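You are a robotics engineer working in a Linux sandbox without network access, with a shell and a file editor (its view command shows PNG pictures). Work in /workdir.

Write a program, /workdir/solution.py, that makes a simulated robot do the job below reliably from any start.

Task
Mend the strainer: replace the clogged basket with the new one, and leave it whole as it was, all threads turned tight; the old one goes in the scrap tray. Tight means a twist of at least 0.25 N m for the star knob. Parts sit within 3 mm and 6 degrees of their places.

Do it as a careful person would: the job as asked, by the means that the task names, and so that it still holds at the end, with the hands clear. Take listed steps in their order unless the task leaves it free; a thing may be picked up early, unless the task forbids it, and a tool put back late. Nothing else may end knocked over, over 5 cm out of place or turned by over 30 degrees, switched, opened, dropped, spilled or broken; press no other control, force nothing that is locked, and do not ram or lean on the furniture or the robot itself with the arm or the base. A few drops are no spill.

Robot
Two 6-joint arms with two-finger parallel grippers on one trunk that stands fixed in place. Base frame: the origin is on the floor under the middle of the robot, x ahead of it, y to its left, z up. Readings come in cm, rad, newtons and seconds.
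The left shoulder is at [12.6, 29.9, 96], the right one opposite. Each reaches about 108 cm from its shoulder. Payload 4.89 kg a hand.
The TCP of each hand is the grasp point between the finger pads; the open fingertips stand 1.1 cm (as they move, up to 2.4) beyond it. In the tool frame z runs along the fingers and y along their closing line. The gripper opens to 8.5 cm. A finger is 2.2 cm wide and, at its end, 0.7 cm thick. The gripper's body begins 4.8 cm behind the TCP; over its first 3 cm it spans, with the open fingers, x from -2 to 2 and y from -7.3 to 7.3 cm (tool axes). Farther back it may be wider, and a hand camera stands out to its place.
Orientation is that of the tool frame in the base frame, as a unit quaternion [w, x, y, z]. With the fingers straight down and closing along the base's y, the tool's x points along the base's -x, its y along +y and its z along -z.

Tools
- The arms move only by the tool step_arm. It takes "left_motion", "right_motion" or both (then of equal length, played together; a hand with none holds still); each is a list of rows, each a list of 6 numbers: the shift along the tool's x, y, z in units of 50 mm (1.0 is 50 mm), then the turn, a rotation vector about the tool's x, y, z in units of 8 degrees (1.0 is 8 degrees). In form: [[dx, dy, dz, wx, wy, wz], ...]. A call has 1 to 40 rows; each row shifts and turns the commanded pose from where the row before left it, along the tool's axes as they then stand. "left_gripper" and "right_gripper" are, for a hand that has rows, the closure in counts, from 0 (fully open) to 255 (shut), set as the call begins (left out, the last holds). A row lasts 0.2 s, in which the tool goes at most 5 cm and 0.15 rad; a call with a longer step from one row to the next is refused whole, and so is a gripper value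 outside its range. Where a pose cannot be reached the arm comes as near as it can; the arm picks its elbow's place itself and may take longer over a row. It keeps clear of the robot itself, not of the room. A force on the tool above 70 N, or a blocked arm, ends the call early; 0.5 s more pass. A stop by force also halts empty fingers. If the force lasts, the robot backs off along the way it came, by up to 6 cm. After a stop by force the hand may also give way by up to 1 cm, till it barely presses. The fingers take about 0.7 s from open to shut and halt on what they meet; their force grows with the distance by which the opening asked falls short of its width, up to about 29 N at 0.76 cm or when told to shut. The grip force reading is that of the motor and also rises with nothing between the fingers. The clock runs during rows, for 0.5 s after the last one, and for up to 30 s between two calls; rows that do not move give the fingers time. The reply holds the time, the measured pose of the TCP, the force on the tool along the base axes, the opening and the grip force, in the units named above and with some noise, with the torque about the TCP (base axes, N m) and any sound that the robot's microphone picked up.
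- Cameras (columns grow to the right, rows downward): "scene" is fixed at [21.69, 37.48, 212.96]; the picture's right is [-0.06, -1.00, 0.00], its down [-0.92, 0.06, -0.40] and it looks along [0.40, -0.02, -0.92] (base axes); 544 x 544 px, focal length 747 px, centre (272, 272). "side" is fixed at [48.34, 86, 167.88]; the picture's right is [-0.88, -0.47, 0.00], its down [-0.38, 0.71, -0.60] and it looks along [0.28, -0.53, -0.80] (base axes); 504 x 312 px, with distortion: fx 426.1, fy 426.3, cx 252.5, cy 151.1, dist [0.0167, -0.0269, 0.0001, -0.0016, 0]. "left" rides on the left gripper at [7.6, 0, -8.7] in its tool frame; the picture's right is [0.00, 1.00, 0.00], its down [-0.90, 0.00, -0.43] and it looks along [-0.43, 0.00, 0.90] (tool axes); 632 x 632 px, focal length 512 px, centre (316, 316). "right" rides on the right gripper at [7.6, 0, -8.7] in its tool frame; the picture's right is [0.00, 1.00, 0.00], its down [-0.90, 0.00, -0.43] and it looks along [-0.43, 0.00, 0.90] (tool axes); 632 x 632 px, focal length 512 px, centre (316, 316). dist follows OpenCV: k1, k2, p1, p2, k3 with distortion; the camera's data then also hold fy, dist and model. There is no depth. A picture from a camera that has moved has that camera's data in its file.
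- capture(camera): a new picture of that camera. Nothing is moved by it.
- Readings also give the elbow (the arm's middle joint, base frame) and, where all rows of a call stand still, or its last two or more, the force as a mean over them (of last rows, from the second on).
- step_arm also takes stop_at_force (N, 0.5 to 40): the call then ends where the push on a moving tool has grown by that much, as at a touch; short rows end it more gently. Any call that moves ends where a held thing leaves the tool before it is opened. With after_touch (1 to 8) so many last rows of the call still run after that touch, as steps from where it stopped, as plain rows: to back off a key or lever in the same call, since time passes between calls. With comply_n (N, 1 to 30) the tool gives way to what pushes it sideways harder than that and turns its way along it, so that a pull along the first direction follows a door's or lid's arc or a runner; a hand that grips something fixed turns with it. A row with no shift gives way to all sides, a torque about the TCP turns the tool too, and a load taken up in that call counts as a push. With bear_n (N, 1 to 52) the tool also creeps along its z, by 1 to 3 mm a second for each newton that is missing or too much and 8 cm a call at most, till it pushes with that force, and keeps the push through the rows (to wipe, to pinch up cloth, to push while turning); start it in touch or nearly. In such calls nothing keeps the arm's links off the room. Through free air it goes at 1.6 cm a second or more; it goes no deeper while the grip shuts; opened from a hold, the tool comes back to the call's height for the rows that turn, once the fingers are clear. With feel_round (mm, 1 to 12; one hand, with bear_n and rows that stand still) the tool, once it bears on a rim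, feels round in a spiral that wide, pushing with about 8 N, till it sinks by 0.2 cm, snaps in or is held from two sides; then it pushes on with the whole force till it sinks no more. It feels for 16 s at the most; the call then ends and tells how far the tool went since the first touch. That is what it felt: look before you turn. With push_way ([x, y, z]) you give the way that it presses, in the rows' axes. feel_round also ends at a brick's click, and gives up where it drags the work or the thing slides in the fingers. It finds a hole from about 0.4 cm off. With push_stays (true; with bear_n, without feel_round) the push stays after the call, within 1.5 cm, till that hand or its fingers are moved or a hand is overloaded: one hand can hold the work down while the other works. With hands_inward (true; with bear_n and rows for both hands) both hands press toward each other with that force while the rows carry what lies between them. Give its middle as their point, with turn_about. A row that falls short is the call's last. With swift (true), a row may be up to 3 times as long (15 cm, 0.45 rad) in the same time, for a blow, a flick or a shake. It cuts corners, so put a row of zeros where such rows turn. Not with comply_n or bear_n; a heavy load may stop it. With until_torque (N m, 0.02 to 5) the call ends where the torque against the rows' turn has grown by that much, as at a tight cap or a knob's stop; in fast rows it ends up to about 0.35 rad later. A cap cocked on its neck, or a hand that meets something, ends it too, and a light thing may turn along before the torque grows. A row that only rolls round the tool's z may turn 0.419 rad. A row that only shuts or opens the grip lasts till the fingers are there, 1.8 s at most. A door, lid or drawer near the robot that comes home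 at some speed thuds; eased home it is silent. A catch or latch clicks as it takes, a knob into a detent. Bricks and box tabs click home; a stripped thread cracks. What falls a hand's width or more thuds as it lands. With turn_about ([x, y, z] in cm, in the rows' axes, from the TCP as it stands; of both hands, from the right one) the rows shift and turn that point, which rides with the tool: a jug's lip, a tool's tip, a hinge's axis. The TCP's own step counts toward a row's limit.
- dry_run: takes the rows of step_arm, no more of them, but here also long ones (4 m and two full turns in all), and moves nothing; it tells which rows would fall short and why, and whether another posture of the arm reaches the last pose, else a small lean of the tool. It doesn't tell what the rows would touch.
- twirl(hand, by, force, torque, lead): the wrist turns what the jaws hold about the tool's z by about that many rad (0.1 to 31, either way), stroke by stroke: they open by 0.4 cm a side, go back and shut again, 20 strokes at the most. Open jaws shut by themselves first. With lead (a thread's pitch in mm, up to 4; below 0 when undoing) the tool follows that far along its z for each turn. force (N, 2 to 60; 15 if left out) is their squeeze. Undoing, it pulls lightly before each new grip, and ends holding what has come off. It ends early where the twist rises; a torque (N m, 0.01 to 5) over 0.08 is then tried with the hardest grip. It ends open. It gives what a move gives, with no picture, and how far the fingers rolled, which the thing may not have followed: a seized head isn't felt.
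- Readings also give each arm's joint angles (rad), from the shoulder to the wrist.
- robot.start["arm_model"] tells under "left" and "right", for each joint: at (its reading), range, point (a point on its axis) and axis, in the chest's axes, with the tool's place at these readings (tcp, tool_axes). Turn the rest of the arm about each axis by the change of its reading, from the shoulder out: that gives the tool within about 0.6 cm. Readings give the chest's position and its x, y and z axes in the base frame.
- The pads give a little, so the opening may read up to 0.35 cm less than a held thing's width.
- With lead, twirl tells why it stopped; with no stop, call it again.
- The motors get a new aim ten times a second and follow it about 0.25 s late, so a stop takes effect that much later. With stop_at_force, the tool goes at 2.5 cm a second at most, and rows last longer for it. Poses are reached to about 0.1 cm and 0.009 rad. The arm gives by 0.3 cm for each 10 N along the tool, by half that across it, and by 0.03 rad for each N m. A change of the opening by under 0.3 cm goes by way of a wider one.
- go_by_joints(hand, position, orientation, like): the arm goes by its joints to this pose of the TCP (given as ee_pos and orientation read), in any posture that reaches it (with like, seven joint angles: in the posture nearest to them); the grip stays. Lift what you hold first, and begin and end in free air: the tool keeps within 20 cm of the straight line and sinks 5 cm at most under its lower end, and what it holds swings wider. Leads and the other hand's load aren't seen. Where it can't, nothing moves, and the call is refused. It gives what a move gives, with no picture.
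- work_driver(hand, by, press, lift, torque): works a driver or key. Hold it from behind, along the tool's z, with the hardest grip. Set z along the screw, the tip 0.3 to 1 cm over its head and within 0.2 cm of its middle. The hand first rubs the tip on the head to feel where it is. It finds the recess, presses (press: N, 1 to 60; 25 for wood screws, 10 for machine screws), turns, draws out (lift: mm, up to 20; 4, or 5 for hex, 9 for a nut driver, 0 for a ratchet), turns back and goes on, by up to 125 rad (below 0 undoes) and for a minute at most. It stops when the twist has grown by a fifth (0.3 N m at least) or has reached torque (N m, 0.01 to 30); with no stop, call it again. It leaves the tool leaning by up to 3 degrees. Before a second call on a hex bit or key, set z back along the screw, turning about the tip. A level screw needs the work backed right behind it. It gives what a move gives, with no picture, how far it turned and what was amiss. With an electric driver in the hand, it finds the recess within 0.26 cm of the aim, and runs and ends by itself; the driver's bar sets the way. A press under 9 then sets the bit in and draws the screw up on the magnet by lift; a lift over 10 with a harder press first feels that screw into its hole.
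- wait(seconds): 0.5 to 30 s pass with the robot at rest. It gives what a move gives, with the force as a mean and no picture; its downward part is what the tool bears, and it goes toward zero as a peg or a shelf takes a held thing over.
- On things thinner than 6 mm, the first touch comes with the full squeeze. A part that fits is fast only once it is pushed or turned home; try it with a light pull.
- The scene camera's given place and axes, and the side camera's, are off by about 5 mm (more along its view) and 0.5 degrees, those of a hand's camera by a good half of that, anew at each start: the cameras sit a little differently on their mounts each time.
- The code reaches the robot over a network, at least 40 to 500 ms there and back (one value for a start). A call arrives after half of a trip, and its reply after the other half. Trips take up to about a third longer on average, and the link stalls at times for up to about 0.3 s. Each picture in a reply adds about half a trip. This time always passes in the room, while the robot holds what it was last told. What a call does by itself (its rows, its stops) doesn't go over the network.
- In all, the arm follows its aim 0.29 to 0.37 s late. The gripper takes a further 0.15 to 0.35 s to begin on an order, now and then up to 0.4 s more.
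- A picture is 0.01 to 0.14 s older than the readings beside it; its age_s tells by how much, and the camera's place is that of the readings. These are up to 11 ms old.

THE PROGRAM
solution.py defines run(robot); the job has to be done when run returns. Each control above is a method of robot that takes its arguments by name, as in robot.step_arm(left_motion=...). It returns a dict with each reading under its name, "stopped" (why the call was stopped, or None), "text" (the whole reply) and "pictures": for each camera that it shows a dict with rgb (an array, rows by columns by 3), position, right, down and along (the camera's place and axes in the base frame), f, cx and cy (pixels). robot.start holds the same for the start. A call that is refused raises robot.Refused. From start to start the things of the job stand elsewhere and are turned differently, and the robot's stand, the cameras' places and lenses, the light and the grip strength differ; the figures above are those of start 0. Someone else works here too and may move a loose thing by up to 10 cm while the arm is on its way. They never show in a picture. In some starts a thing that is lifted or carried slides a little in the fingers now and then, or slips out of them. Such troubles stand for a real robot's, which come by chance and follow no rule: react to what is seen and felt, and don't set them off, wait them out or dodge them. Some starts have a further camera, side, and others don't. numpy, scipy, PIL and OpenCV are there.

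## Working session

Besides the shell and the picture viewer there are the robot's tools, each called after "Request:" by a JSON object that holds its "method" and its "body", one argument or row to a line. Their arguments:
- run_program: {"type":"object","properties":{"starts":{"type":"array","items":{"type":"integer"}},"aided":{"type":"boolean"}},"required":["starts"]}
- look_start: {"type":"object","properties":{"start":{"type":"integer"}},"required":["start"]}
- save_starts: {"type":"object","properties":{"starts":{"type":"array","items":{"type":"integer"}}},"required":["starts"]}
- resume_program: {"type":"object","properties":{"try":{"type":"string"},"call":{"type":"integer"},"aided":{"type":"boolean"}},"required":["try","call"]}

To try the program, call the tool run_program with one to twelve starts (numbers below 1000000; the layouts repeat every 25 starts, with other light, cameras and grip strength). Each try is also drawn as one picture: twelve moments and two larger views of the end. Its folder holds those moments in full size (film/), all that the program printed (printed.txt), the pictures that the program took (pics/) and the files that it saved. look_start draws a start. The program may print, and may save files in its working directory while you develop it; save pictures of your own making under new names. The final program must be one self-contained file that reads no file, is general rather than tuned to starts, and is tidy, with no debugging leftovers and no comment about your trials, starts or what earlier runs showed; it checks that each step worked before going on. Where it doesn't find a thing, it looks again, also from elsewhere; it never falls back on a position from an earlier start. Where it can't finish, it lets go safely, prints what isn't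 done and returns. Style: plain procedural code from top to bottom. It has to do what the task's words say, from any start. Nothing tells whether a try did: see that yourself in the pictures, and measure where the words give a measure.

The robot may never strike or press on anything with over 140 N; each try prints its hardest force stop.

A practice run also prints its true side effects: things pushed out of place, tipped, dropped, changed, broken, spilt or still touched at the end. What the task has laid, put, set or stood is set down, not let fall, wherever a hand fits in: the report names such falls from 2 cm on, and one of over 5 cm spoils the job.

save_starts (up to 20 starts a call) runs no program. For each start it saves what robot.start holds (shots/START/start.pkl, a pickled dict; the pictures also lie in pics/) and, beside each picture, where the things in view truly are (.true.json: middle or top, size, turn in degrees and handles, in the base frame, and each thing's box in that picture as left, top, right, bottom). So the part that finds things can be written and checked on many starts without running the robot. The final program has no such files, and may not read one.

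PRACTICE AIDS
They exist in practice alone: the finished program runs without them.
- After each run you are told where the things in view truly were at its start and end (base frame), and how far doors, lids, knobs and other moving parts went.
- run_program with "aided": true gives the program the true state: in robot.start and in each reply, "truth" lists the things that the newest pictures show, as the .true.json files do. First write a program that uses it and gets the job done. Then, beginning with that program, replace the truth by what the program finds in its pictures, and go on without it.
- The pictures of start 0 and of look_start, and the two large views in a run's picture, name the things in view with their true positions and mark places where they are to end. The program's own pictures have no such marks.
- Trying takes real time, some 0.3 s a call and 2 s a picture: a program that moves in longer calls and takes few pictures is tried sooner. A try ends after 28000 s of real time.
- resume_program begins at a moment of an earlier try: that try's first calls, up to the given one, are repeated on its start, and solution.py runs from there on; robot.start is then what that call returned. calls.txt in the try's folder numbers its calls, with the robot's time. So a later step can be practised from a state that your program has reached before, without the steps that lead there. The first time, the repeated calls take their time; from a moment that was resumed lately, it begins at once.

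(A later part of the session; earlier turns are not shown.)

```bash
cd /workdir/dev; sed -n 430,860p part2.py
```

```text
            for height in (0.5, 3.5, 6.5, 9.5):
                centre = spot + height * ray
                if apart(centre, job["poses"]["housing"][0]) < 7 or height < 4:
                    poses = [(centre - middle(name, (0 * UP, axes)), axes) for axes in attitudes(range(0, 181, 15), 15)]
                    yield fit_around(pic, name, poses, job["poses"])

    found = []
    for quality, pose in candidates():
        possible = extent(name, pose)[0] > job["bench"] - 1 and not on_another(job, name, middle(name, pose))
        if quality > GOOD_FIT - 0.08 and possible:
            found.append((quality, pose))
            if quality > GOOD_FIT + 0.13:
                break
    found.sort(key=lambda f: -f[0])
    trace("wide", name, [(q, p[0], lean(p)) for q, p in found[:2]], pic=pic, show=(name, found[0][1]) if found else None)
    return [pose for _, pose in found[:2]]


def find(job, name, fallen):
    """The part's pose, as seen from close by."""
    last = job["poses"].get(name)
    if last is not None and not fallen:
        try:
            pose = look_closely(job, name, last)
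            if pose is not None:
                return pose
        except RuntimeError:
            pass
    if last is not None and apart(last[0], job["poses"]["housing"][0]) < 12:
        find_housing(job)
    job["poses"].pop(name, None)
    for spot, swing in places_to_look(job, name, last and middle(name, last)):
        try:
            for guess in sightings(job, look_widely(job, spot, swing), name):
                pose = look_closely(job, name, guess)
                if pose is not None:
                    return pose
        except RuntimeError:
            continue
    raise LookupError(f"the {name} wasn't found")


# ---------------------------------------------------------------- taking and setting down

def endwise(grip):
    return abs(grip[1][1, 2]) > 0.7


def righting_tilt(grip):
    """The tilt of the tool at which a part held like this stands upright."""
    return 120.0 if endwise(grip) else np.degrees(np.arctan2(-grip[1][0, 2], -grip[1][2, 2]))


def holding_pose(name, grip, spot, yaw, rest=0):
    """The tool's pose at which the held part rests on the spot, with its axis at that lean."""
    axes = tool_axes(yaw, 0 if endwise(grip) else (righting_tilt(grip) + rest + 180) % 360 - 180)
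    if rest == 0 and not endwise(grip):
        axes = turn(np.degrees(np.cross(axes @ grip[1][:, 2], UP))) @ axes
    return resting(name, axes @ grip[1], spot)[0] - axes @ grip[0], axes


def serves(job, name, grip, width, goal, heights):
    """Whether a part held like this can be brought to its goal without a change of grip."""
    if goal == "bench":
        return True
    tilt = righting_tilt(grip)
    rest = -90 * np.sign(tilt) if goal == "tray" and abs(tilt) > 45 else 0
    if abs(tilt + rest) > (45 if goal == "tray" else 5 if name == "knob" else 26):
        return False
    spot = job["tray"][0] if goal == "tray" else seat(job, name)[0]
    pose = holding_pose(name, grip, spot, heading(job, spot), rest)
    lifted = raised(pose, job["bench"] + STUD_TOP + 1.1 - spot[2] if goal == "housing" else 5)
    return name == "knob" or (in_reach(job, lifted) and in_reach(job, pose) and clearance(job, pose, width, heights) > 0)


def deepest_grasp(job, name, pose, site, axes, gap, heights):
    """The tool's pose with the fingers as far round the site as there is room, and how far that is; or None."""
    width, tip = site["width"], fingertip(site["width"])
    stops = [(width / 2 + 0.6, site["stop"])] if "stop" in site else []
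    rings = [ring(z * UP, r, 0.2)[0] for r, z in OUTLINE[name] + stops]
    hold = pose[0] + site["hold"] * pose[1][:, 2]
    x, y, z = ((pose[0] + np.vstack(rings) @ pose[1].T - hold) @ axes).T
    beside = (abs(x) < 1.15) & (abs(y) > width / 2 + 0.25)
    depth = min(tip, z[beside].min(initial=9) - 0.15, z[abs(x) < 2.2].min() + tip + 4.4)
    for _ in range(2):
        grasp = backed((hold, axes), tip - depth)
        room = min(clearance(job, grasp, w, heights) for w in (width, min(width + gap, 8.5)))
        if room > 0.2 and depth > 0:
            return grasp, depth
        depth -= (0.26 - room) / -axes[2, 2]
    return None


def grasp_attitudes(job, name, pose, site):
    """The yaws and tilts of the tool at which its pads meet the site squarely."""
    ahead, axis = heading(job, pose[0]), pose[1][:, 2]
    along = np.degrees(np.arctan2(axis[1], axis[0])) + np.array([0, 180])
    if "endwise" in site:
        yaws = along + 90 if abs(lean(pose) - 90) < 15 else []
    else:
        yaws = ahead + span(105, 15) if lean(pose) < 20 or lean(pose) > 170 else along
    swings = [(yaw - ahead + 180) % 360 - 180 for yaw in yaws]
    tilts = [0] if name == "knob" and on_stud(job, pose) else span(55, 5)
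    return [(swing, tilt) for swing in swings if abs(swing) < 150 for tilt in tilts]


def choose_grasp(job, name, pose, goal):
    """The tool's pose, the part's width and the opening for a grasp as nearly along the part's axis as can be."""
    heights, ahead = height_map(job, name), heading(job, pose[0])
    rise = job["bench"] + STUD_TOP + 1.1 - pose[0][2] if on_stud(job, pose) else 0
    sites = PART[name]["grips"][:1 if on_stud(job, pose) else None]
    for gap in (2.0, 0.8):
        options = []
        for rank, site in enumerate(sites):
            for swing, tilt in grasp_attitudes(job, name, pose, site):
                axes = tool_axes(ahead + swing, tilt)
                if 3 < lean(pose) < 20:
                    axes = turn(np.degrees(np.cross(UP, pose[1][:, 2]))) @ axes
                found = deepest_grasp(job, name, pose, site, axes, gap, heights)
                if found is None:
                    continue
                grasp, depth = found
                reached = all(in_reach(job, p) for p in (grasp, backed(grasp, 4.5), raised(grasp, rise)))
                if not reached and not (name == "knob" and on_stud(job, pose)):
                    continue
                aside = min(clearance(job, (grasp[0] + shift, axes), 8.5, heights) for shift in lattice((-1, 1), (-1, 1), [0]))
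                grip = compose(inverse(grasp), pose)
                skew = abs(righting_tilt(grip))
                cost = skew * (1 + 0.25 * max(0, 1 - depth)) + 0.3 * abs(tilt) + 0.1 * abs(swing) + 15 * (aside < -0.1)
                cost += 2 * rank + 60 * (not serves(job, name, grip, site["width"], goal, heights))
                options.append((cost, grasp, site["width"]))
        if options:
            _, grasp, width = min(options, key=lambda option: option[0])
            return grasp, width, min(width + gap, 8.5)
    raise RuntimeError("the hand can't get round it")


def reach_round(job, name, pose, goal):
    """Brings the open fingers round the part, looking on the way that it stays where it was."""
    grasp, job["width"], width = choose_grasp(job, name, pose, goal)
    trace("grasp", name, grasp[0], "tilt", angle_between(grasp[1][:, 2], -UP), "width", job["width"], width)
    for distance in (4.5, 0):
        if distance:
            travel(job, drawn_in(job, backed(grasp, distance)), width)
        elif move(job, grasp, step=0.5, stop_at_force=8):
            raise RuntimeError("the fingers met something")
        seen = recognise(job, hand_picture(job), name, pose)
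        if seen is None or np.linalg.norm(middle(name, seen) - middle(name, pose)) > 0.5:
            raise RuntimeError("it has moved")
        grasp, pose = (grasp[0] + middle(name, seen) - middle(name, pose), grasp[1]), seen
    move(job, grasp)
    settle(job, grasp, 0.1)
    return pose


def note_grip(job, name, pose):
    if abs(opening(job) - job["width"]) > 0.45:
        raise RuntimeError("the fingers didn't close on it")
    job["held"], job["grip"] = name, compose(inverse(tool_pose(job)), pose)
    job["grip"][0][1] -= middle(name, job["grip"])[1]


def lift(job):
    """Lifts the held part, gently while it is on the stud, and sees how it sits in the fingers."""
    start = job["aim"]
    top = raised(start, max(travel_height(job, start[1]) - start[0][2], 1))
    if apart(compose(start, job["grip"])[0], job["poses"]["housing"][0]) < 6:
        if move(job, top, step=0.5, stop_at_force=25):
            raise RuntimeError("it sticks on the stud")
    else:
        move(job, raised(start, 1.5), drawn_in(job, top), step=1.5)


def measure_grip(job):
    """Sees how the part sits in the fingers; returns the picture, or None if that can't be made out."""
    name, tool, pic = job["held"], tool_pose(job), hand_picture(job)
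    quality, pose = fit_held(pic, name, tool, job["grip"], job["poses"])
    trace("held", name, quality, pose[0], lean(pose), compose(inverse(tool), pose)[0], pic=pic, show=(name, pose))
    if quality < GOOD_FIT:
        return None
    job["grip"], job["poses"][name] = compose(inverse(tool), pose), pose
    return pic


def release(job):
    name, job["held"] = job["held"], None
    job["poses"][name] = compose(tool_pose(job), job["grip"])
    move(job, width=min(job["width"] + 2, 8.5))
    move(job, drawn_in(job, backed(job["aim"], 6)), step=1.5)


def height_over(job, spot):
    return extent(job["held"], compose(tool_pose(job), job["grip"]))[0] - spot[2]


def choose_setting(job, spots):
    """The spot, yaw and lean for setting the held part down, as upright as this grip allows."""
    name, grip, heights = job["held"], job["grip"], height_map(job)
    leans = PART[name]["rests"] + PART[name]["tips_up"]
    for rest in sorted(set(leans) | {-rest for rest in leans}, key=abs):
        for spot in spots:
            for swing in (0, 30, -30, 60, -60, 90, -90, 130, -130) if abs(rest) < 54 else (90, -90, 60, -60, 30, -30, 0):
                yaw = heading(job, spot) + swing
                pose = holding_pose(name, grip, spot, yaw, rest)
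                if angle_between(pose[1][:, 2], -UP) < 62 and usable(job, pose, min(job["width"] + 2, 8.5), heights):
                    if in_reach(job, raised(pose, 5)):
                        return spot, yaw, rest
    raise RuntimeError("there is no place in reach to set it down")


def set_down(job, goal):
    """Sets the held part on the bench or in the tray, and lets go once it touches."""
    name = job["held"]
    for _ in range(4):
        spot, yaw, rest = choose_setting(job, [job["tray"][0]] if goal == "tray" else free_spots(job))
        pose = holding_pose(name, job["grip"], spot, yaw, rest)
        trace("set", name, spot, "rest", rest, "tilt", angle_between(pose[1][:, 2], -UP))
        travel(job, drawn_in(job, raised(pose, 9)))
        pic = measure_grip(job)
        if goal == "tray" and pic is not None:
            tray = tray_in(job, pic)
            if tray is None:
                raise RuntimeError("the tray is gone")
            if not over_tray(job, tray[0][0], -4):
                job["tray"] = tray[0]
                continue
        pose = holding_pose(name, job["grip"], spot, yaw, rest)
        move(job, raised(pose, 4.5), step=1.5)
        if not move(job, raised(pose, 0.8), step=0.5, stop_at_force=5):
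            move(job, raised(pose, -1.0), step=0.2, stop_at_force=4)
        trace("down", height_over(job, spot))
        if height_over(job, spot) < 1.2:
            return release(job)
        job["taken"].append(spot)
        move(job, drawn_in(job, raised(job["aim"], 5)))
    raise RuntimeError("something is in the way of setting it down")


def line_up(job, height):
    """Brings the held part onto the stud's axis at that height over the bench, as one picture shows both."""
    name, pic = job["held"], measure_grip(job)
    if pic is None:
        raise RuntimeError("it can't be seen how it sits in the fingers")
    if not follow_housing(job, pic, 1):
        raise RuntimeError("the housing isn't to be seen below it")
    axis = job["poses"]["housing"][0]
    if abs(righting_tilt(job["grip"])) > (8 if name == "knob" else 32):
        raise RuntimeError("it has swung in the fingers")
    pose = holding_pose(name, job["grip"], axis + height * UP, heading(job, axis))
    move(job, pose, step=0.5)
    return pose


def push(job, rows, **options):
    take_reply(job, job["robot"].step_arm(**{job["hand"] + "_motion": rows}, **options))
    job["aim"] = tool_pose(job)


def start_thread(job):
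    """Presses the knob on the stud through part of a turn; a light pull then tells whether the thread holds it."""
    foot, axes = job["grip"]
    push(job, [[0.0] * 6] * 4 + [[0, 0, 0, *(-0.95 * axes[:, 2])]] * 17, bear_n=5, turn_about=foot.tolist())
    trace("started", tool_pose(job)[0], job["reply"][job["hand"] + "_force"])
    holds = move(job, raised(job["aim"], 0.9), step=0.1, stop_at_force=8)
    trace("pulled", holds, height_over(job, job["bench"] * UP))
    return holds and height_over(job, job["bench"] * UP) < STUD_TOP - 0.1


def slip_on(job):
    """Lowers the held part over the stud to its seat; the knob, until its thread holds."""
    name, site = job["held"], job["poses"]["housing"][0]
    home = STUD_TOP - 0.35 if name == "knob" else PART[name]["seat"]
    travel(job, holding_pose(name, job["grip"], site + (STUD_TOP + 1.1) * UP, heading(job, site)))
    height = STUD_TOP + 0.8
    if name != "knob":
        settle(job, line_up(job, height), 0.1)
        height = STUD_TOP - LID_ROOF + 0.6 if name == "lid" else home + 1.5
        if move(job, raised(job["aim"], height - STUD_TOP - 0.8), step=0.5, stop_at_force=5):
            move(job, raised(job["aim"], 0.8), step=0.5)
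            height = height_over(job, site)
    for attempt in range(4):
        pose = line_up(job, height)
        settle(job, pose, 0.05)
        trace("lined", tool_pose(job)[0] - pose[0])
        move(job, raised(pose, home - 0.6 - height), step=0.2, stop_at_force=5)
        trace("touch", height_over(job, site) - home, tool_pose(job)[0] - pose[0], job["reply"][job["hand"] + "_force"])
        if height_over(job, site) > home + 0.2 and attempt:
            push(job, [[0.0] * 6], bear_n=8, feel_round=3, push_way=(job["aim"][1].T @ -UP).tolist())
            trace("felt", height_over(job, site) - home, job["reply"]["text"][-200:])
        if start_thread(job) if name == "knob" else height_over(job, site) < home + 0.2:
            return
        height = STUD_TOP + 0.8 if name == "knob" else height_over(job, site) + 0.7
        move(job, raised(job["aim"], height - height_over(job, site)), step=0.3, stop_at_force=20)
    raise RuntimeError("it doesn't go down to its seat")


def twirl(job, **options):
    job["reply"] = job["robot"].twirl(hand=job["hand"], **options)
    job["aim"] = tool_pose(job)
    trace("twirl", job["aim"][0], job["reply"]["stopped"], job["reply"]["text"].split("\n")[-2:])
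    return job["reply"]["stopped"] or ""


def unscrew(job):
    """Turns the knob, which the fingers are round, off its thread and holds it."""
    job["tight"], options = False, dict(force=30)
    for _ in range(6):
        stopped = twirl(job, by=-31, lead=-PITCH, **options)
        if "come off" in stopped:
            return note_grip(job, "knob", (tool_pose(job)[0] - 3.4 * UP, LEVEL))
        if stopped:
            options = dict(force=60, torque=1.5)
    raise RuntimeError("it hasn't come off its thread")


def tighten(job):
    """Turns the knob, which the fingers are round, down its thread until the twist has risen."""
    job["held"], job["poses"]["knob"] = None, seat(job, "knob")
    for _ in range(6):
        stopped = twirl(job, by=31, lead=PITCH, force=20, torque=TIGHT)
        if stopped:
            job["tight"] = "torque asked" in stopped
            break
        if recognise(job, hand_picture(job), "knob", seat(job, "knob")) is None:
            break
        pose = job["poses"]["knob"][0] + 3.2 * UP, job["aim"][1]
        move(job, pose, step=0.3)
    move(job, raised(job["aim"], 4), step=1.5)


def free_hand(job):
    """After a setback: sets down what is held, opens the hand and lifts it clear."""
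    for _ in range(3):
        try:
            if job["held"]:
                lift(job)
                set_down(job, "bench")
                return
            take_reply(job, job["robot"].wait(seconds=1.5))
            move(job, width=max(opening(job), 7.2))
            move(job, drawn_in(job, backed(job["aim"], 5)), step=1.0)
            return
        except RuntimeError as trouble:
            print(f"While freeing the hand: {trouble}.")
    if job["held"]:
        move(job, raised(job["aim"], -height_over(job, job["bench"] * UP) - 1), step=0.5, stop_at_force=5)
        release(job)


# ---------------------------------------------------------------- the job

def in_place(job, name, pose, goal):
    site = job["poses"]["housing"][0]
    if goal == "bench":
        in_tray = job["tray"] is not None and over_tray(job, middle(name, pose), 2)
        return apart(middle(name, pose), site) > 10 and not in_tray
    if goal == "tray":
        return over_tray(job, middle(name, pose), -2) and extent(name, pose)[0] < job["bench"] + 1.2
    off = pose[0] - seat(job, name)[0]
    return apart(pose[0], site) < 0.22 and abs(off[2]) < 0.25 and lean(pose) < 3.5 and (name != "knob" or job["tight"])


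def bring(job, name, goal):
    """Brings a part to the bench, the tray or its seat in the housing, and returns once it is seen there."""
    setback = False
    for _ in range(14):
        try:
            if goal == "tray":
                find_tray(job)
            if goal == "housing" and setback:
                find_housing(job)
            fallen, job["dropped"], setback = job["dropped"], False, False
            pose = find(job, name, fallen)
            if in_place(job, name, pose, goal) and (goal == "bench" or not fallen):
                return
            screwed_on = name == "knob" and on_stud(job, pose)
            pose = reach_round(job, name, pose, goal)
            if screwed_on and goal == "housing" and not job["tight"] and pose[0][2] < job["bench"] + STUD_TOP - 0.5:
                tighten(job)
                continue
            if screwed_on:
                unscrew(job)
            else:
                move(job, width=0)
                note_grip(job, name, pose)
            lift(job)
            if not serves(job, name, job["grip"], job["width"], goal, height_map(job)):
                set_down(job, "bench")
            elif goal != "housing":
                set_down(job, goal)
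            else:
                slip_on(job)
                if name == "knob":
                    tighten(job)
                else:
                    release(job)
        except (RuntimeError, job["robot"].Refused) as trouble:
            print(f"The {name}: {trouble}; trying again.")
            trace("!!", trouble)
            setback = True
            free_hand(job)
    raise LookupError(f"the {name} couldn't be brought to the {goal}")


def run(robot):
    job = dict(robot=robot, reply=robot.start, bench=BENCH_GUESS, mount=np.zeros(6), poses={}, tray=None,
               held=None, tight=False, dropped=False, taken=[], overviews={})
    TRACE["job"] = job
    steps = [("knob", "bench"), ("lid", "bench"), ("old basket", "tray"),
             ("new basket", "housing"), ("lid", "housing"), ("knob", "housing"), ("old basket", "tray")]
    try:
        survey(job)
        while steps:
            trace("==", *steps[0])
            bring(job, *steps[0])
            steps.pop(0)
        print("The strainer is mended.")
    except (LookupError, RuntimeError, robot.Refused) as trouble:
        print(f"Stopped: {trouble}. Not done: " + ", ".join(f"{name} to the {goal}" for name, goal in steps) + ".")
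        free_hand(job)
    try:
        go_to_rest(job)
    except (RuntimeError, robot.Refused) as trouble:
        print(f"The arm hasn't reached its rest: {trouble}.")
```

```bash
cd /workdir/dev; cat trace.py dropper.py tv.py ts.py ed.py
```

```text
TRACE = {"n": 0}


def trace(*items, pic=None, show=None):
    def text(x):
        if isinstance(x, np.ndarray): return "[" + " ".join("%.2f" % v for v in x.ravel()) + "]"
        if isinstance(x, (float, np.floating)): return "%.2f" % x
        if isinstance(x, (list, tuple)): return "(" + " ".join(text(v) for v in x) + ")"
        return str(x)
    job = TRACE["job"]
    tag = ""
    if pic is not None:
        import pickle
        TRACE["n"] += 1
        tag = " #%d" % TRACE["n"]
        keep = {k: v for k, v in pic.items() if k in ("position", "axes", "f", "cx", "cy")}
        keep["png"] = cv2.imencode(".png", pic["rgb"])[1]
        pickle.dump(dict(pic=keep, show=show, tool=tool_pose(job), opening=opening(job), poses=dict(job["poses"]), text=" ".join(text(x) for x in items), bench=job["bench"]), open("t%03d.pkl" % TRACE["n"], "wb"))
    if items[0] == "==":
        TRACE["step"] = items
    if items[0] in ("==", "!!"):
        import pickle
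        state = {k: v for k, v in job.items() if k not in ("robot", "reply", "overviews")}
        state["card"] = np.float16(state["card"])
        import gzip
        with gzip.open("state%04d.pkl.gz" % job["reply"]["clock"], "wb", 1) as f:
            pickle.dump(state, f)
    with open("trace.txt", "a") as f:
        f.write("%5.0f %s%s\n" % (job["reply"]["clock"], " ".join(text(x) for x in items), tag))


TRUE_NAME = {'knob': 'star knob', 'lid': 'strainer lid', 'old basket': 'clogged basket', 'new basket': 'basket'}


class Dropper:
    """Practice only: lets go of carried parts on purpose."""
    def __init__(s, robot):
        s.robot, s.count, s.done, s.last = robot, None, {}, None
        s.rng = np.random.default_rng(int(robot.start["pictures"]["scene"]["rgb"].sum()) if "pictures" in robot.start and "scene" in robot.start["pictures"] else 1)
        s.active = True

    def __getattr__(s, k):
        return getattr(s.robot, k)

    def capture(s, **kw):
        r = s.robot.capture(**kw)
        for t in r.get("truth", []):
            if s.last and t["name"] == TRUE_NAME[s.last]:
                key = tuple(np.round(t["centre"], 0)) + (t["tilt"] // 5,)
                if key != getattr(s, "key", None):
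                    s.key = key
                    trace("      TRUE", s.last, t["centre"], "tilt", t["tilt"])
        return r

    def step_arm(s, **kw):
        job = TRACE["job"]
        key = job["hand"] + "_motion"
        rows = kw[key]
        name = job["held"]
        if name:
            s.last = name
        step = TRACE.get("step")
        if s.active and name and step not in s.done and "bear_n" not in kw and "stop_at_force" not in kw:
            R = job["aim"][1]
            flat = [i for i, r in enumerate(rows) if np.hypot(*(R @ np.array(r[:3]))[:2]) > 0.15]
            if len(flat) >= 4:
                s.done[step] = True
                if s.rng.random() < 0.75:
                    cut = max(1, flat[int(len(flat) * s.rng.random() ** 0.7)])
                    s.robot.step_arm(**{key: rows[:cut]})
                    r = s.robot.step_arm(**{key: rows[cut:cut + 3] or [[0.0] * 6], job["hand"] + "_gripper": 0})
                    r["stopped"] = "DROPPED ON PURPOSE: the held thing left the tool"
                    return r
        return s.robot.step_arm(**kw)


plain_run = run


def run(robot):
    plain_run(Dropper(robot))
from ds import *
from sol import *
import sys
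def tl(run,n):
    d=ld(glob.glob(f'../runs/{run}/t%03d.pkl'%n)[0]); p=dict(d['pic']); p['rgb']=cv2.imdecode(p.pop('png'),1)
    d['pic']=add_edges(add_colours(p),d['tool'],d['opening']); return d
def draw(pic,items,others={},k=2,crop=False):
    im=cv2.resize(pic['rgb'],None,fx=k,fy=k,interpolation=cv2.INTER_CUBIC)
    im=np.ascontiguousarray((255*(im/255.)**0.7).astype(np.uint8)); U=[]
    for (n,pose),col in zip(items,[(255,0,255),(0,255,255),(255,255,0),(0,255,0)]*3):
        pts,tn=visible_edges(pic,n,pose,0.2,others); V=project(pic,pose[0]+pts@pose[1].T); U+=list(V)
        for u in V: cv2.circle(im,tuple(np.int32(((u+.5)*k-.5)*16)),22,col,-1,cv2.LINE_AA,4)
    if crop and len(U):
        U=np.array(U); c=(U.min(0)+U.max(0))/2; h=(U.max(0)-U.min(0)).max()/2+40
        a=np.int32(np.maximum(c-h,0)*k); b=np.int32((c+h)*k); im=im[a[1]:b[1],a[0]:b[0]]
    return im
if __name__=='__main__':
    ims=[];labs=[];crop='-c' in sys.argv; run=None
    for a in sys.argv[1:]:
        if a=='-c': continue
        if 'start' in a: run=a; continue
        d=tl(run,int(a)); ims.append(draw(d['pic'],[d['show']] if d['show'] else [],d['poses'],crop=crop)); labs.append(run+' #'+a+' '+d['text'][:50])
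    c=min(len(ims),3 if len(ims)!=4 else 2); sheet(ims,c,1500//max(c,2),'/tmp/v/a.png',labs)
from tv import *
import sol,types,time
sol.trace=lambda *a,**k:None
def mkjob(run,d):
    k=int(run.split('start')[1])%25; st=ld(f'../shots/{k}/start.pkl')
    job=dict(robot=types.SimpleNamespace(start=st),reply=st,bench=d['bench'],poses=dict(d['poses']),tray=None,held=None,taken=[],overviews={},hand='right' if k in(9,12) else 'left')
    pic=add_colours(prepare(st['pictures']['scene'])); map_bench(job,pic,d['poses']['housing'][0]); job['tray']=tray_in(job,pic)[0]
    return job
if __name__=='__main__':
  ims=[];labs=[]
  for a in sys.argv[1:]:
    if 'start' in a: run=a; continue
    i,n=a.split(':'); n={'k':'knob','l':'lid','o':'old basket','n':'new basket'}[n]
    d=tl(run,int(i)); job=mkjob(run,d); job['poses'].pop(n,None); t=time.time()
    log=[]; sol.trace=lambda *a,**k:log.append(a[2])
    ps=patches(job,d['pic'],n); S=sightings(job,d['pic'],n)
    print(run,a,'%.0fs'%(time.time()-t),[p[:2].round(1).tolist() for p in ps],[(round(q,2),p.round(1).tolist(),round(l)) for q,p,l in log[0]])
    im=draw(d['pic'],[(n,p) for p in S],job['poses'])
    for p in ps: cv2.circle(im,tuple(np.int32(project(d['pic'],p)*2)),14,(0,0,255),4)
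    ims.append(im); labs.append(a)
  sheet(ims,3,500,'/tmp/v/a.png',labs)
def rep(s,a,b):
    assert s.count(a)==1,(s.count(a),a)
    return s.replace(a,b)
def between(s,a,b,new):
    i=s.index(a); j=s.index(b,i); return s[:i]+new+s[j:]
```

```bash
cd /workdir/dev; cp sol.py ../solution.py; cd ../runs; for r in 4001 4003 4008; do echo "=== $r"; cut -c1-200 016_start$r/trace.txt | head -40; done; ls 016_start4001 | head -30
```

```text
=== 4001
   32 calib 5 0.84 [80.37 32.98 74.00] [-0.21 -0.13 0.09 -0.35 -0.15 -0.03]
   32 == knob bench
   35 near knob 0.72 [80.35 32.97 84.61] 0.33 #1
   35 housing 0.80 [-0.01 -0.01 0.00]
   35 grasp knob [80.34 32.97 87.74] tilt 0.00 width 4.35 6.35
   37 near knob 0.75 [80.34 32.98 84.58] 0.31 #2
   37 housing 0.81 [0.02 0.01 0.00]
   41 near knob 0.72 [80.35 32.97 84.55] 0.31 #3
   41 housing 0.81 [0.01 -0.02 0.00]
  114 twirl [80.24 32.97 88.15] None (fingers rolled: -15.184 strokes: 6)
  182 twirl [80.27 32.93 88.54] None (fingers rolled: -12.566 strokes: 5)
  245 twirl [80.23 32.96 89.37] it has come off its thread and is still held (strokes: 5 stopped: it has come off its thread and is still held)
  247 set knob [68.25 19.25 74.00] rest 0 tilt 0.36
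  250 slip knob [78.26 30.68 90.38] 8.54 DROPPED ON PURPOSE: the held thing left the tool
  250 !! it slipped out of the fingers
  261       TRUE knob (2.60 91.30 1.60) tilt 52
  261 housing 0.83 [-0.01 0.01 0.00]
  263 wide knob ((0.40 [79.00 34.53 76.15] 90.82) (0.40 [78.19 32.53 84.24] 120.95)) #4
  287 near knob 0.37 [79.03 34.99 76.15] 90.70 #5
  290 near knob 0.40 [78.81 32.55 83.40] 120.98 #6
  302 wide knob () #7
  306 wide knob ((0.43 [79.96 30.83 84.11] 120.67) (0.37 [79.24 30.18 86.92] 133.33)) #8
  318 near knob 0.29 [79.29 31.99 83.31] 120.92 #9
  320 near knob 0.27 [78.86 31.35 86.11] 132.72 #10
  324 wide knob ((0.73 [79.09 35.54 77.30] 99.52) (0.43 [79.31 35.98 86.76] 119.71)) #11
  344 near knob 0.39 [79.96 35.06 77.26] 98.86 #12
  346 near knob 0.35 [78.55 34.77 85.90] 117.75 #13
  350 wide knob () #14
  353 wide knob ((0.63 [113.25 57.54 76.07] 84.09) (0.34 [79.23 33.79 84.52] 0.23)) #15
  360 near knob 0.00 [112.43 56.37 75.28] 83.55 #16
  365 near knob 0.33 [79.93 33.17 83.64] 0.83 #17
  368 wide knob ((0.44 [80.99 10.77 76.63] 74.10) (0.42 [78.96 31.44 83.96] 119.70)) #18
  394 near knob 0.28 [80.53 11.78 76.67] 74.76 #19
  398 near knob 0.39 [79.58 31.98 83.18] 120.02 #20
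  401 wide knob ((0.55 [76.34 34.76 80.06] 93.90) (0.42 [87.00 32.40 75.86] 43.50)) #21
  425 near knob 0.08 [76.90 34.91 79.22] 92.38 #22
  429 near knob 0.01 [85.83 32.65 75.06] 43.84 #23
  434 wide knob ((0.43 [78.15 31.36 84.29] 134.69) (0.40 [75.56 30.73 87.28] 152.24)) #24
  458 near knob 0.40 [79.24 32.14 83.53] 134.06 #25
  460 near knob 0.27 [76.05 31.96 88.06] 152.30 #26
=== 4003
   31 calib 5 0.82 [80.39 27.90 73.98] [0.17 -0.16 0.64 0.07 -0.26 0.12]
   31 == knob bench
   34 near knob 0.73 [80.35 27.90 84.51] 0.26 #1
   34 housing 0.81 [-0.01 0.00 0.00]
   34 grasp knob [80.34 27.91 87.64] tilt 0.00 width 4.35 6.35
   36 near knob 0.74 [80.31 27.90 84.52] 0.06 #2
   36 housing 0.80 [-0.02 -0.00 0.00]
   39 near knob 0.72 [80.29 27.92 84.54] 0.09 #3
   39 housing 0.77 [-0.01 0.01 0.00]
  118 twirl [80.39 27.92 87.98] None (fingers rolled: -15.184 strokes: 6)
  186 twirl [80.34 27.91 88.34] None (fingers rolled: -12.566 strokes: 5)
  253 twirl [80.30 27.95 89.15] it has come off its thread and is still held (strokes: 5 stopped: it has come off its thread and is still held)
  255 set knob [69.50 13.00 73.98] rest 0 tilt 0.23
  259 slip knob [76.35 22.27 90.32] 8.52 DROPPED ON PURPOSE: the held thing left the tool
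  259 !! it slipped out of the fingers
  268       TRUE knob (17.80 -11.00 6.20) tilt 52
  268 housing 0.80 [0.03 -0.03 0.00]
  270 wide knob ((0.44 [77.64 25.61 86.60] 116.20) (0.36 [78.13 27.30 84.15] 135.73)) #4
  283 near knob 0.27 [77.23 26.50 87.41] 114.82 #5
  285 near knob 0.28 [78.54 27.85 84.58] 135.62 #6
  296 wide knob ((0.36 [79.60 25.52 84.33] 135.51) (0.36 [78.89 24.29 86.74] 130.62)) #7
  308 near knob 0.25 [79.78 26.69 83.54] 135.62 #8
  310 near knob 0.18 [79.66 24.93 86.30] 130.14 #9
  314 wide knob ((0.41 [79.76 28.95 83.15] 124.74) (0.35 [78.37 29.08 85.42] 86.71)) #10
  330 near knob 0.28 [79.44 28.48 82.34] 125.19 #11
  332 near knob 0.25 [77.47 30.32 85.04] 87.98 #12
  335 wide knob () #13
  339 wide knob ((0.42 [78.87 27.37 84.04] 134.08) (0.38 [78.15 26.83 86.52] 118.47)) #14
  348 near knob 0.35 [79.03 27.65 83.28] 133.47 #15
  350 near knob 0.31 [78.24 27.39 85.73] 118.08 #16
  352 wide knob ((0.39 [77.94 26.82 84.25] 136.36) (0.34 [75.49 27.10 86.86] 133.04)) #17
  372 near knob 0.34 [78.92 27.22 83.88] 135.67 #18
  374 near knob 0.27 [76.00 27.48 87.69] 133.59 #19
  377 wide knob ((0.43 [79.16 28.43 80.34] 105.90) (0.41 [79.38 29.17 84.13] 135.83)) #20
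  397 near knob 0.15 [79.82 28.59 79.95] 106.31 #21
  399 near knob 0.31 [79.44 28.62 83.32] 136.10 #22
  403 wide knob ((0.40 [79.39 25.77 83.75] 120.64)) #23
  413 near knob 0.27 [78.21 25.24 82.96] 120.84 #24
  416 wide knob ((0.38 [78.88 28.60 84.05] 134.76) (0.37 [75.33 31.52 84.84] 30.05)) #25
  436 near knob 0.36 [78.95 28.26 83.25] 135.38 #26
=== 4008
   26 calib 5 0.80 [92.73 19.30 73.97] [0.07 0.16 -0.12 0.18 0.07 -0.67]
   26 == knob bench
   29 near knob 0.72 [92.72 19.30 84.51] 0.09 #1
   29 housing 0.81 [-0.00 0.00 0.00]
   29 grasp knob [92.72 19.30 87.63] tilt 0.00 width 4.35 6.35
   31 near knob 0.67 [92.71 19.29 84.50] 0.17 #2
   31 housing 0.80 [-0.00 -0.01 0.00]
   35 near knob 0.71 [92.69 19.30 84.53] 0.19 #3
   35 housing 0.77 [-0.01 0.01 0.00]
  111 twirl [92.62 19.33 88.06] None (fingers rolled: -15.184 strokes: 6)
  178 twirl [92.63 19.37 88.44] None (fingers rolled: -12.566 strokes: 5)
  242 twirl [92.64 19.33 89.35] it has come off its thread and is still held (strokes: 5 stopped: it has come off its thread and is still held)
  244 set knob [76.25 13.75 73.97] rest 0 tilt 0.16
  248 slip knob [88.37 17.88 90.29] 8.54 DROPPED ON PURPOSE: the held thing left the tool
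  248 !! it slipped out of the fingers
  257       TRUE knob (17.30 27.80 1.60) tilt 52
  257 housing 0.76 [0.02 0.04 0.00]
  259 wide knob ((0.39 [89.34 19.79 86.35] 119.13) (0.38 [90.48 19.70 84.15] 121.64)) #4
  269 near knob 0.32 [90.00 19.63 86.75] 119.35 #5
  271 near knob 0.36 [91.19 19.76 83.32] 121.77 #6
  284 wide knob () #7
  289 wide knob ((0.40 [91.65 17.37 84.16] 120.88) (0.36 [90.91 16.47 87.34] 132.32)) #8
  304 near knob 0.27 [90.90 17.85 83.37] 121.16 #9
  306 near knob 0.24 [89.67 16.86 86.57] 132.53 #10
  310 wide knob ((0.42 [92.36 21.14 83.52] 120.00) (0.42 [92.21 20.83 83.91] 131.48)) #11
  335 near knob 0.33 [91.88 20.12 82.70] 120.32 #12
  336 near knob 0.30 [92.15 20.21 83.11] 132.01 #13
  340 wide knob () #14
  344 wide knob ((0.48 [89.87 19.27 85.00] 44.45)) #15
  354 near knob 0.27 [88.99 20.30 84.21] 43.84 #16
  356 wide knob ((0.41 [91.56 20.24 83.91] 135.59) (0.40 [91.00 19.94 83.77] 120.02)) #17
  376 near knob 0.38 [91.46 19.81 83.11] 135.33 #18
  377 near knob 0.41 [91.39 19.85 82.95] 120.22 #19
  380 wide knob ((0.41 [88.49 17.12 86.69] 119.70) (0.38 [90.15 19.02 83.87] 138.00)) #20
  389 near knob 0.28 [89.26 18.20 85.89] 120.28 #21
  391 near knob 0.35 [91.34 19.92 83.88] 137.59 #22
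  394 wide knob ((0.37 [88.49 19.19 86.84] 117.92) (0.36 [90.48 18.71 84.05] 120.22)) #23
  404 near knob 0.34 [88.68 19.31 87.70] 118.33 #24
  406 near knob 0.41 [91.08 19.54 83.26] 120.76 #25
  409 wide knob ((0.35 [85.47 19.22 82.41] 71.85)) #26
calls.txt
film
film.png
pics
printed.txt
solution.py
state0032.pkl.gz
state0250.pkl.gz
t001.pkl
t002.pkl
t003.pkl
t004.pkl
t005.pkl
t006.pkl
t007.pkl
t008.pkl
t009.pkl
t010.pkl
t011.pkl
t012.pkl
t013.pkl
t014.pkl
t015.pkl
t016.pkl
t017.pkl
t018.pkl
t019.pkl
t020.pkl
t021.pkl
t022.pkl
```

```bash
cd /workdir/runs; for r in 4005 4007; do echo "=== $r"; grep -v " housing 0\.\| twirl" 016_start$r/trace.txt | cut -c1-170 | awk '/slip/{f=1} f' | head -120 | tail -75; done
```

```text
=== 4005
  260 == lid bench
  263 near lid 0.66 [86.66 26.11 79.67] 0.47 #6
  263 grasp lid [86.63 26.10 85.54] tilt 0.00 width 3.20 5.20
  266 near lid 0.68 [86.56 26.13 79.84] 0.43 #7
  269 near lid 0.69 [86.65 26.11 79.66] 0.27 #8
  277 set lid [76.50 13.25 73.94] rest 0 tilt 0.38
  281 slip lid [76.51 13.26 92.60] 8.53 DROPPED ON PURPOSE: the held thing left the tool
  281 !! it slipped out of the fingers
  288       TRUE lid (78.90 16.30 76.40) tilt 0
  288 wide lid ((0.66 [79.11 16.27 73.71] 1.53)) #9
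  291 near lid 0.64 [78.95 16.30 73.96] 0.78 #10
  291 == old basket tray
  300 near old basket 0.75 [86.64 26.12 75.33] 0.33 #11
  300 grasp old basket [86.60 26.12 82.68] tilt 0.00 width 5.40 7.40
  303 near old basket 0.65 [86.60 26.10 75.37] 0.54 #12
  307 near old basket 0.60 [86.61 26.11 75.28] 0.63 #13
  318 set old basket [73.28 49.60 74.34] rest 0 tilt 0.69
  322       TRUE old basket (73.30 49.50 87.00) tilt 1
  322 held old basket 0.57 [73.26 49.52 83.42] 0.45 [-0.17 -0.03 7.38] #14
  329 down -0.01
  336       TRUE old basket (73.20 49.60 77.80) tilt 0
  338 near old basket 0.71 [73.15 49.54 74.62] 1.01 #15
  338 == new basket housing
  344 near new basket 0.68 [71.48 4.96 73.86] 0.24 #16
  344 grasp new basket [71.46 4.98 81.20] tilt 0.00 width 5.40 7.40
  348 near new basket 0.65 [71.47 4.97 73.92] 0.56 #17
  351 near new basket 0.69 [71.45 4.96 73.92] 0.72 #18
  361 slip new basket [71.43 4.95 94.05] 0.01 stopped in row 14 (left hand): the held thing left the tool; the commanded pose is now the measured one
  361 !! it slipped out of the fingers
  370       TRUE new basket (71.40 5.00 77.40) tilt 0
  373 wide new basket ((0.74 [71.59 4.91 73.63] 0.46)) #19
  376 near new basket 0.69 [71.49 4.97 73.83] 0.25 #20
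  376 grasp new basket [71.47 4.98 81.17] tilt 0.00 width 5.40 7.40
  381 near new basket 0.64 [71.46 4.99 73.90] 0.63 #21
  384 near new basket 0.68 [71.44 5.00 73.93] 0.66 #22
  396 slip new basket [86.73 26.29 93.78] 8.53 DROPPED ON PURPOSE: the held thing left the tool
  396 !! it slipped out of the fingers
  403       TRUE new basket (98.70 21.80 76.60) tilt 90
  406 wide new basket ((0.57 [96.99 24.64 76.54] 91.24)) #23
  410 ends (0.61 0.53)
  410 near new basket 0.61 [96.89 24.78 76.71] 91.71 #24
  410 !! the hand can't get round it
  424 ends (0.60 0.53)
  424 near new basket 0.60 [96.87 24.83 76.71] 91.85 #25
  424 !! the hand can't get round it
  437 ends (0.60 0.53)
  437 near new basket 0.60 [96.89 24.82 76.70] 91.83 #26
  437 !! the hand can't get round it
  451 ends (0.61 0.55)
  451 near new basket 0.62 [96.87 24.83 76.71] 91.83 #27
  451 !! the hand can't get round it
  464 ends (0.61 0.54)
  464 near new basket 0.61 [96.89 24.82 76.70] 91.74 #28
  464 !! the hand can't get round it
  477 ends (0.61 0.53)
  477 near new basket 0.61 [96.90 24.82 76.70] 91.84 #29
  477 !! the hand can't get round it
  490 ends (0.61 0.54)
  490 near new basket 0.61 [96.88 24.81 76.72] 91.79 #30
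  490 !! the hand can't get round it
  503 ends (0.61 0.53)
  503 near new basket 0.61 [96.86 24.79 76.71] 91.86 #31
  503 !! the hand can't get round it
  516 ends (0.61 0.54)
  516 near new basket 0.62 [96.88 24.81 76.72] 91.83 #32
  516 !! the hand can't get round it
  530 ends (0.62 0.54)
  530 near new basket 0.62 [96.87 24.81 76.72] 91.80 #33
  530 !! the hand can't get round it
  543 ends (0.61 0.54)
  543 near new basket 0.62 [96.86 24.83 76.71] 91.79 #34
  543 !! the hand can't get round it
  556 ends (0.62 0.54)
  556 near new basket 0.62 [96.89 24.80 76.70] 91.69 #35
  556 !! the hand can't get round it
=== 4007
  393 held old basket 0.44 [88.52 38.64 82.91] 8.07 [0.94 -0.12 3.67] #21
  400 down -0.10
  407       TRUE old basket (87.80 38.60 77.80) tilt 0
  410 near old basket 0.76 [87.84 38.55 74.53] 0.73 #22
  410 == new basket housing
  416 near new basket 0.70 [84.77 -10.99 73.93] 0.48 #23
  416 grasp new basket [84.51 -10.88 81.43] tilt 10.00 width 5.40 7.40
  420 near new basket 0.72 [84.77 -11.01 73.95] 0.91 #24
  423 near new basket 0.68 [84.75 -11.04 73.93] 0.92 #25
  430 slip new basket [83.49 -10.36 89.70] 0.01 stopped in row 11 (left hand): the held thing left the tool; the commanded pose is now the measured one
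  430 !! it slipped out of the fingers
  439       TRUE new basket (84.60 -10.30 77.40) tilt 0
  443 wide new basket ((0.76 [84.79 -10.39 73.83] 0.60)) #26
  446 near new basket 0.70 [84.74 -10.37 73.91] 0.70 #27
  446 grasp new basket [84.46 -10.26 81.39] tilt 10.00 width 5.40 7.40
  449 near new basket 0.73 [84.68 -10.37 73.96] 0.90 #28
  453 near new basket 0.68 [84.68 -10.40 73.94] 0.84 #29
  465 slip new basket [83.90 3.47 94.47] 8.52 DROPPED ON PURPOSE: the held thing left the tool
  465 !! it slipped out of the fingers
  472       TRUE new basket (77.10 3.50 76.70) tilt 90
  475 wide new basket ((0.64 [80.05 1.48 76.19] 90.01)) #30
  479 ends (0.69 0.54)
  479 near new basket 0.70 [80.03 1.45 76.48] 89.21 #31
  479 grasp new basket [78.40 2.58 76.69] tilt 25.00 width 5.40 7.40
  483 near new basket 0.66 [79.96 1.46 76.59] 89.34 #32
  486 near new basket 0.64 [79.94 1.45 76.67] 89.78 #33
  494 set new basket [69.75 35.25 73.98] rest 12 tilt 52.91
  500       TRUE new basket (69.60 35.10 86.90) tilt 12
  500 held new basket 0.66 [70.35 35.11 83.55] 12.17 [-1.72 -0.06 0.94] #34
  506 down 0.58
  514       TRUE new basket (70.80 35.40 77.40) tilt 0
  514 near new basket 0.44 [70.81 35.35 74.93] 12.27 #35
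  514 grasp new basket [69.26 35.24 82.10] tilt 12.17 width 5.40 7.40
  520 near new basket 0.36 [71.75 35.39 74.98] 10.49 #36
  520 !! it has moved
  534 near new basket 0.49 [72.25 35.51 74.29] 13.64 #37
  534 grasp new basket [70.54 35.29 81.42] tilt 13.51 width 5.40 7.40
  540 near new basket 0.36 [72.11 35.63 74.73] 11.81 #38
  540 !! it has moved
  553 near new basket 0.50 [72.16 35.52 74.20] 12.52 #39
  553 grasp new basket [70.58 35.31 81.36] tilt 12.42 width 5.40 7.40
  559 near new basket 0.36 [72.05 35.60 74.62] 11.01 #40
  559 !! it has moved
  572 near new basket 0.48 [72.16 35.55 74.15] 12.32 #41
  572 grasp new basket [70.62 35.29 81.32] tilt 12.23 width 5.40 7.40
  578 near new basket 0.35 [72.07 35.66 74.56] 10.78 #42
  578 !! it has moved
  592 near new basket 0.49 [72.08 35.47 74.18] 11.63 #43
  592 grasp new basket [70.61 35.29 81.37] tilt 11.55 width 5.40 7.40
  596 near new basket 0.34 [71.90 35.59 74.89] 10.86 #44
  596 !! it has moved
  609 near new basket 0.48 [72.45 35.50 74.36] 12.84 #45
  609 grasp new basket [70.83 35.34 81.51] tilt 12.74 width 5.40 7.40
  615 near new basket 0.35 [72.03 35.62 74.71] 11.41 #46
  615 !! it has moved
  628 near new basket 0.49 [72.08 35.49 74.19] 11.69 #47
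  628 grasp new basket [70.61 35.29 81.38] tilt 11.61 width 5.40 7.40
  632 near new basket 0.35 [72.04 35.65 74.70] 11.30 #48
  632 !! it has moved
  646 near new basket 0.50 [72.56 35.47 74.10] 13.14 #49
  646 grasp new basket [70.89 35.34 81.25] tilt 13.03 width 5.40 7.40
  652 near new basket 0.34 [72.03 35.56 74.88] 11.90 #50
  652 !! it has moved
  665 near new basket 0.49 [72.30 35.47 74.13] 13.21 #51
  665 grasp new basket [70.63 35.33 81.27] tilt 13.09 width 5.40 7.40
  671 near new basket 0.32 [72.16 35.59 74.69] 12.10 #52
  671 !! it has moved
  684 near new basket 0.50 [72.19 35.52 74.14] 12.55 #53
  684 grasp new basket [70.61 35.29 81.30] tilt 12.45 width 5.40 7.40
  690 near new basket 0.36 [72.06 35.62 74.58] 10.86 #54
  690 !! it has moved
  703 near new basket 0.49 [72.25 35.46 74.13] 12.76 #55
  703 grasp new basket [70.64 35.31 81.29] tilt 12.65 width 5.40 7.40
  709 near new basket 0.35 [71.92 35.53 74.94] 11.44 #56
  709 !! it has moved
```

```bash
cd /workdir/runs; for r in 4009 4010; do echo "=== $r"; grep -v " housing 0\.[5-9]\| twirl" 016_start$r/trace.txt | cut -c1-150 | awk '/slip/{f=1} f' | head -62 | tail -45; done
```

```text
=== 4009
  323 near lid 0.72 [80.22 -31.06 79.81] 0.19 #11
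  327 near lid 0.71 [80.21 -31.05 79.79] 0.08 #12
  336 set lid [77.00 -17.50 74.06] rest 0 tilt 0.41
  339       TRUE lid (77.00 -17.60 85.10) tilt 0
  339 held lid 0.72 [77.06 -17.62 82.74] 0.20 [-0.08 -0.02 5.73] #13
  348 down -0.02
  354       TRUE lid (77.00 -17.60 76.40) tilt 0
  354 near lid 0.68 [77.07 -17.59 74.03] 0.27 #14
  354 == old basket tray
  362 near old basket 0.72 [80.19 -31.07 75.43] 0.28 #15
  362 grasp old basket [79.94 -31.06 82.91] tilt 10.00 width 5.40 7.40
  366 near old basket 0.66 [80.16 -31.04 75.41] 0.34 #16
  370 near old basket 0.58 [80.21 -31.06 75.38] 0.45 #17
  380 set old basket [94.35 -14.38 74.46] rest 0 tilt 9.66
  384 slip old basket [91.62 -17.49 94.33] 8.47 DROPPED ON PURPOSE: the held thing left the tool
  384 !! it slipped out of the fingers
  392       TRUE old basket (83.60 -18.10 76.70) tilt 90
  395 wide old basket ((0.57 [84.39 -21.46 76.66] 89.23)) #18
  401 ends (0.61 0.52)
  401 near old basket 0.61 [84.36 -21.52 76.69] 89.55 #19
  401 grasp old basket [83.67 -18.14 76.71] tilt 0.00 width 6.90 8.50
  408 near old basket 0.59 [84.48 -21.39 76.64] 89.22 #20
  412 near old basket 0.44 [84.50 -21.36 76.62] 89.33 #21
  420 set old basket [59.00 -50.25 74.06] rest 0 tilt 0.00
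  427       TRUE old basket (59.30 -50.00 86.20) tilt 87
  427 held old basket 0.31 [58.84 -53.99 84.18] 88.59 [-1.07 -3.47 1.77] #22
  436 down -0.26
  452       TRUE old basket (59.40 -48.60 76.70) tilt 90
  452 ends (0.63 0.54)
  452 near old basket 0.64 [57.99 -51.85 76.61] 89.23 #23
  452 grasp old basket [61.08 -45.09 77.94] tilt 45.00 width 5.40 7.40
  462 near old basket 0.56 [57.98 -51.80 76.57] 89.04 #24
  466 !! the fingers met something
  484 ends (0.66 0.48)
  484 near old basket 0.66 [58.04 -51.72 76.54] 88.37 #25
  484 grasp old basket [61.14 -44.97 77.95] tilt 45.00 width 5.40 7.40
  490 near old basket 0.57 [58.00 -51.78 76.62] 89.15 #26
  494 !! the fingers met something
  512 ends (0.64 0.49)
  512 near old basket 0.64 [58.06 -51.70 76.54] 88.36 #27
  512 grasp old basket [61.16 -44.95 77.95] tilt 45.00 width 5.40 7.40
  518 near old basket 0.55 [57.99 -51.81 76.62] 89.09 #28
  522 !! the fingers met something
  540 ends (0.64 0.49)
  540 near old basket 0.64 [58.04 -51.69 76.55] 88.41 #29
=== 4010
  310       TRUE lid (74.50 25.20 76.80) tilt 135
  314 wide lid ((0.57 [76.12 25.52 78.21] 135.07)) #9
  318 near lid 0.53 [76.04 25.49 78.36] 135.21 #10
  318 == old basket tray
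  328 near old basket 0.80 [88.71 22.60 75.37] 0.45 #11
  328 grasp old basket [88.67 22.61 82.72] tilt 0.00 width 5.40 7.40
  331 near old basket 0.71 [88.74 22.59 75.33] 0.54 #12
  336 near old basket 0.62 [88.71 22.60 75.29] 0.61 #13
  348 set old basket [74.53 51.78 74.38] rest 0 tilt 0.72
  354 slip old basket [74.37 51.43 94.15] 8.53 DROPPED ON PURPOSE: the held thing left the tool
  354 !! it slipped out of the fingers
  362       TRUE old basket (75.40 49.80 77.80) tilt 0
  364 wide old basket ((0.76 [75.44 49.73 74.38] 0.66)) #14
  368 near old basket 0.76 [75.32 49.69 74.62] 0.92 #15
  368 grasp old basket [75.23 49.67 81.97] tilt 0.00 width 5.40 7.40
  374 near old basket 0.72 [75.37 49.73 74.37] 0.82 #16
  378 near old basket 0.64 [75.37 49.72 74.37] 0.86 #17
  388 set old basket [74.50 51.84 74.38] rest 0 tilt 0.97
  390       TRUE old basket (74.70 51.90 86.80) tilt 1
  390 held old basket 0.62 [74.63 51.77 83.25] 0.18 [-0.03 -0.05 7.38] #18
  398 down 0.01
  405       TRUE old basket (74.80 52.10 77.80) tilt 0
  409 near old basket 0.77 [74.70 51.97 74.67] 0.90 #19
  409 == new basket housing
  416 near new basket 0.73 [84.33 4.95 73.95] 0.45 #20
  416 grasp new basket [84.29 4.97 81.29] tilt 0.00 width 5.40 7.40
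  420 near new basket 0.72 [84.29 4.98 73.98] 0.58 #21
  424 near new basket 0.68 [84.26 5.00 73.98] 0.52 #22
  439 slip new basket [85.95 11.97 94.20] 8.47 DROPPED ON PURPOSE: the held thing left the tool
  439 !! it slipped out of the fingers
  447       TRUE new basket (77.50 -9.60 76.70) tilt 90
  453 wide new basket () #23
  473 wide new basket ((0.73 [76.27 -12.88 76.20] 89.38)) #24
  479 ends (0.66 0.49)
  479 near new basket 0.66 [75.99 -12.86 76.49] 89.32 #25
  479 grasp new basket [77.98 -8.27 76.54] tilt 55.00 width 5.40 7.40
  485 near new basket 0.64 [76.06 -12.86 76.42] 89.74 #26
  490 near new basket 0.70 [76.01 -12.79 76.67] 89.81 #27
  502 !! the fingers didn't close on it
  513 housing 0.00 [-1.00 -1.00 0.00]
  513 housing 0.00 [-12.00 -12.00 0.00]
  518 housing 0.00 [-1.00 -1.00 0.00]
  518 housing 0.00 [-12.00 -12.00 0.00]
  524 housing 0.00 [-1.00 -1.00 0.00]
  524 housing 0.00 [-12.00 -12.00 0.00]
```

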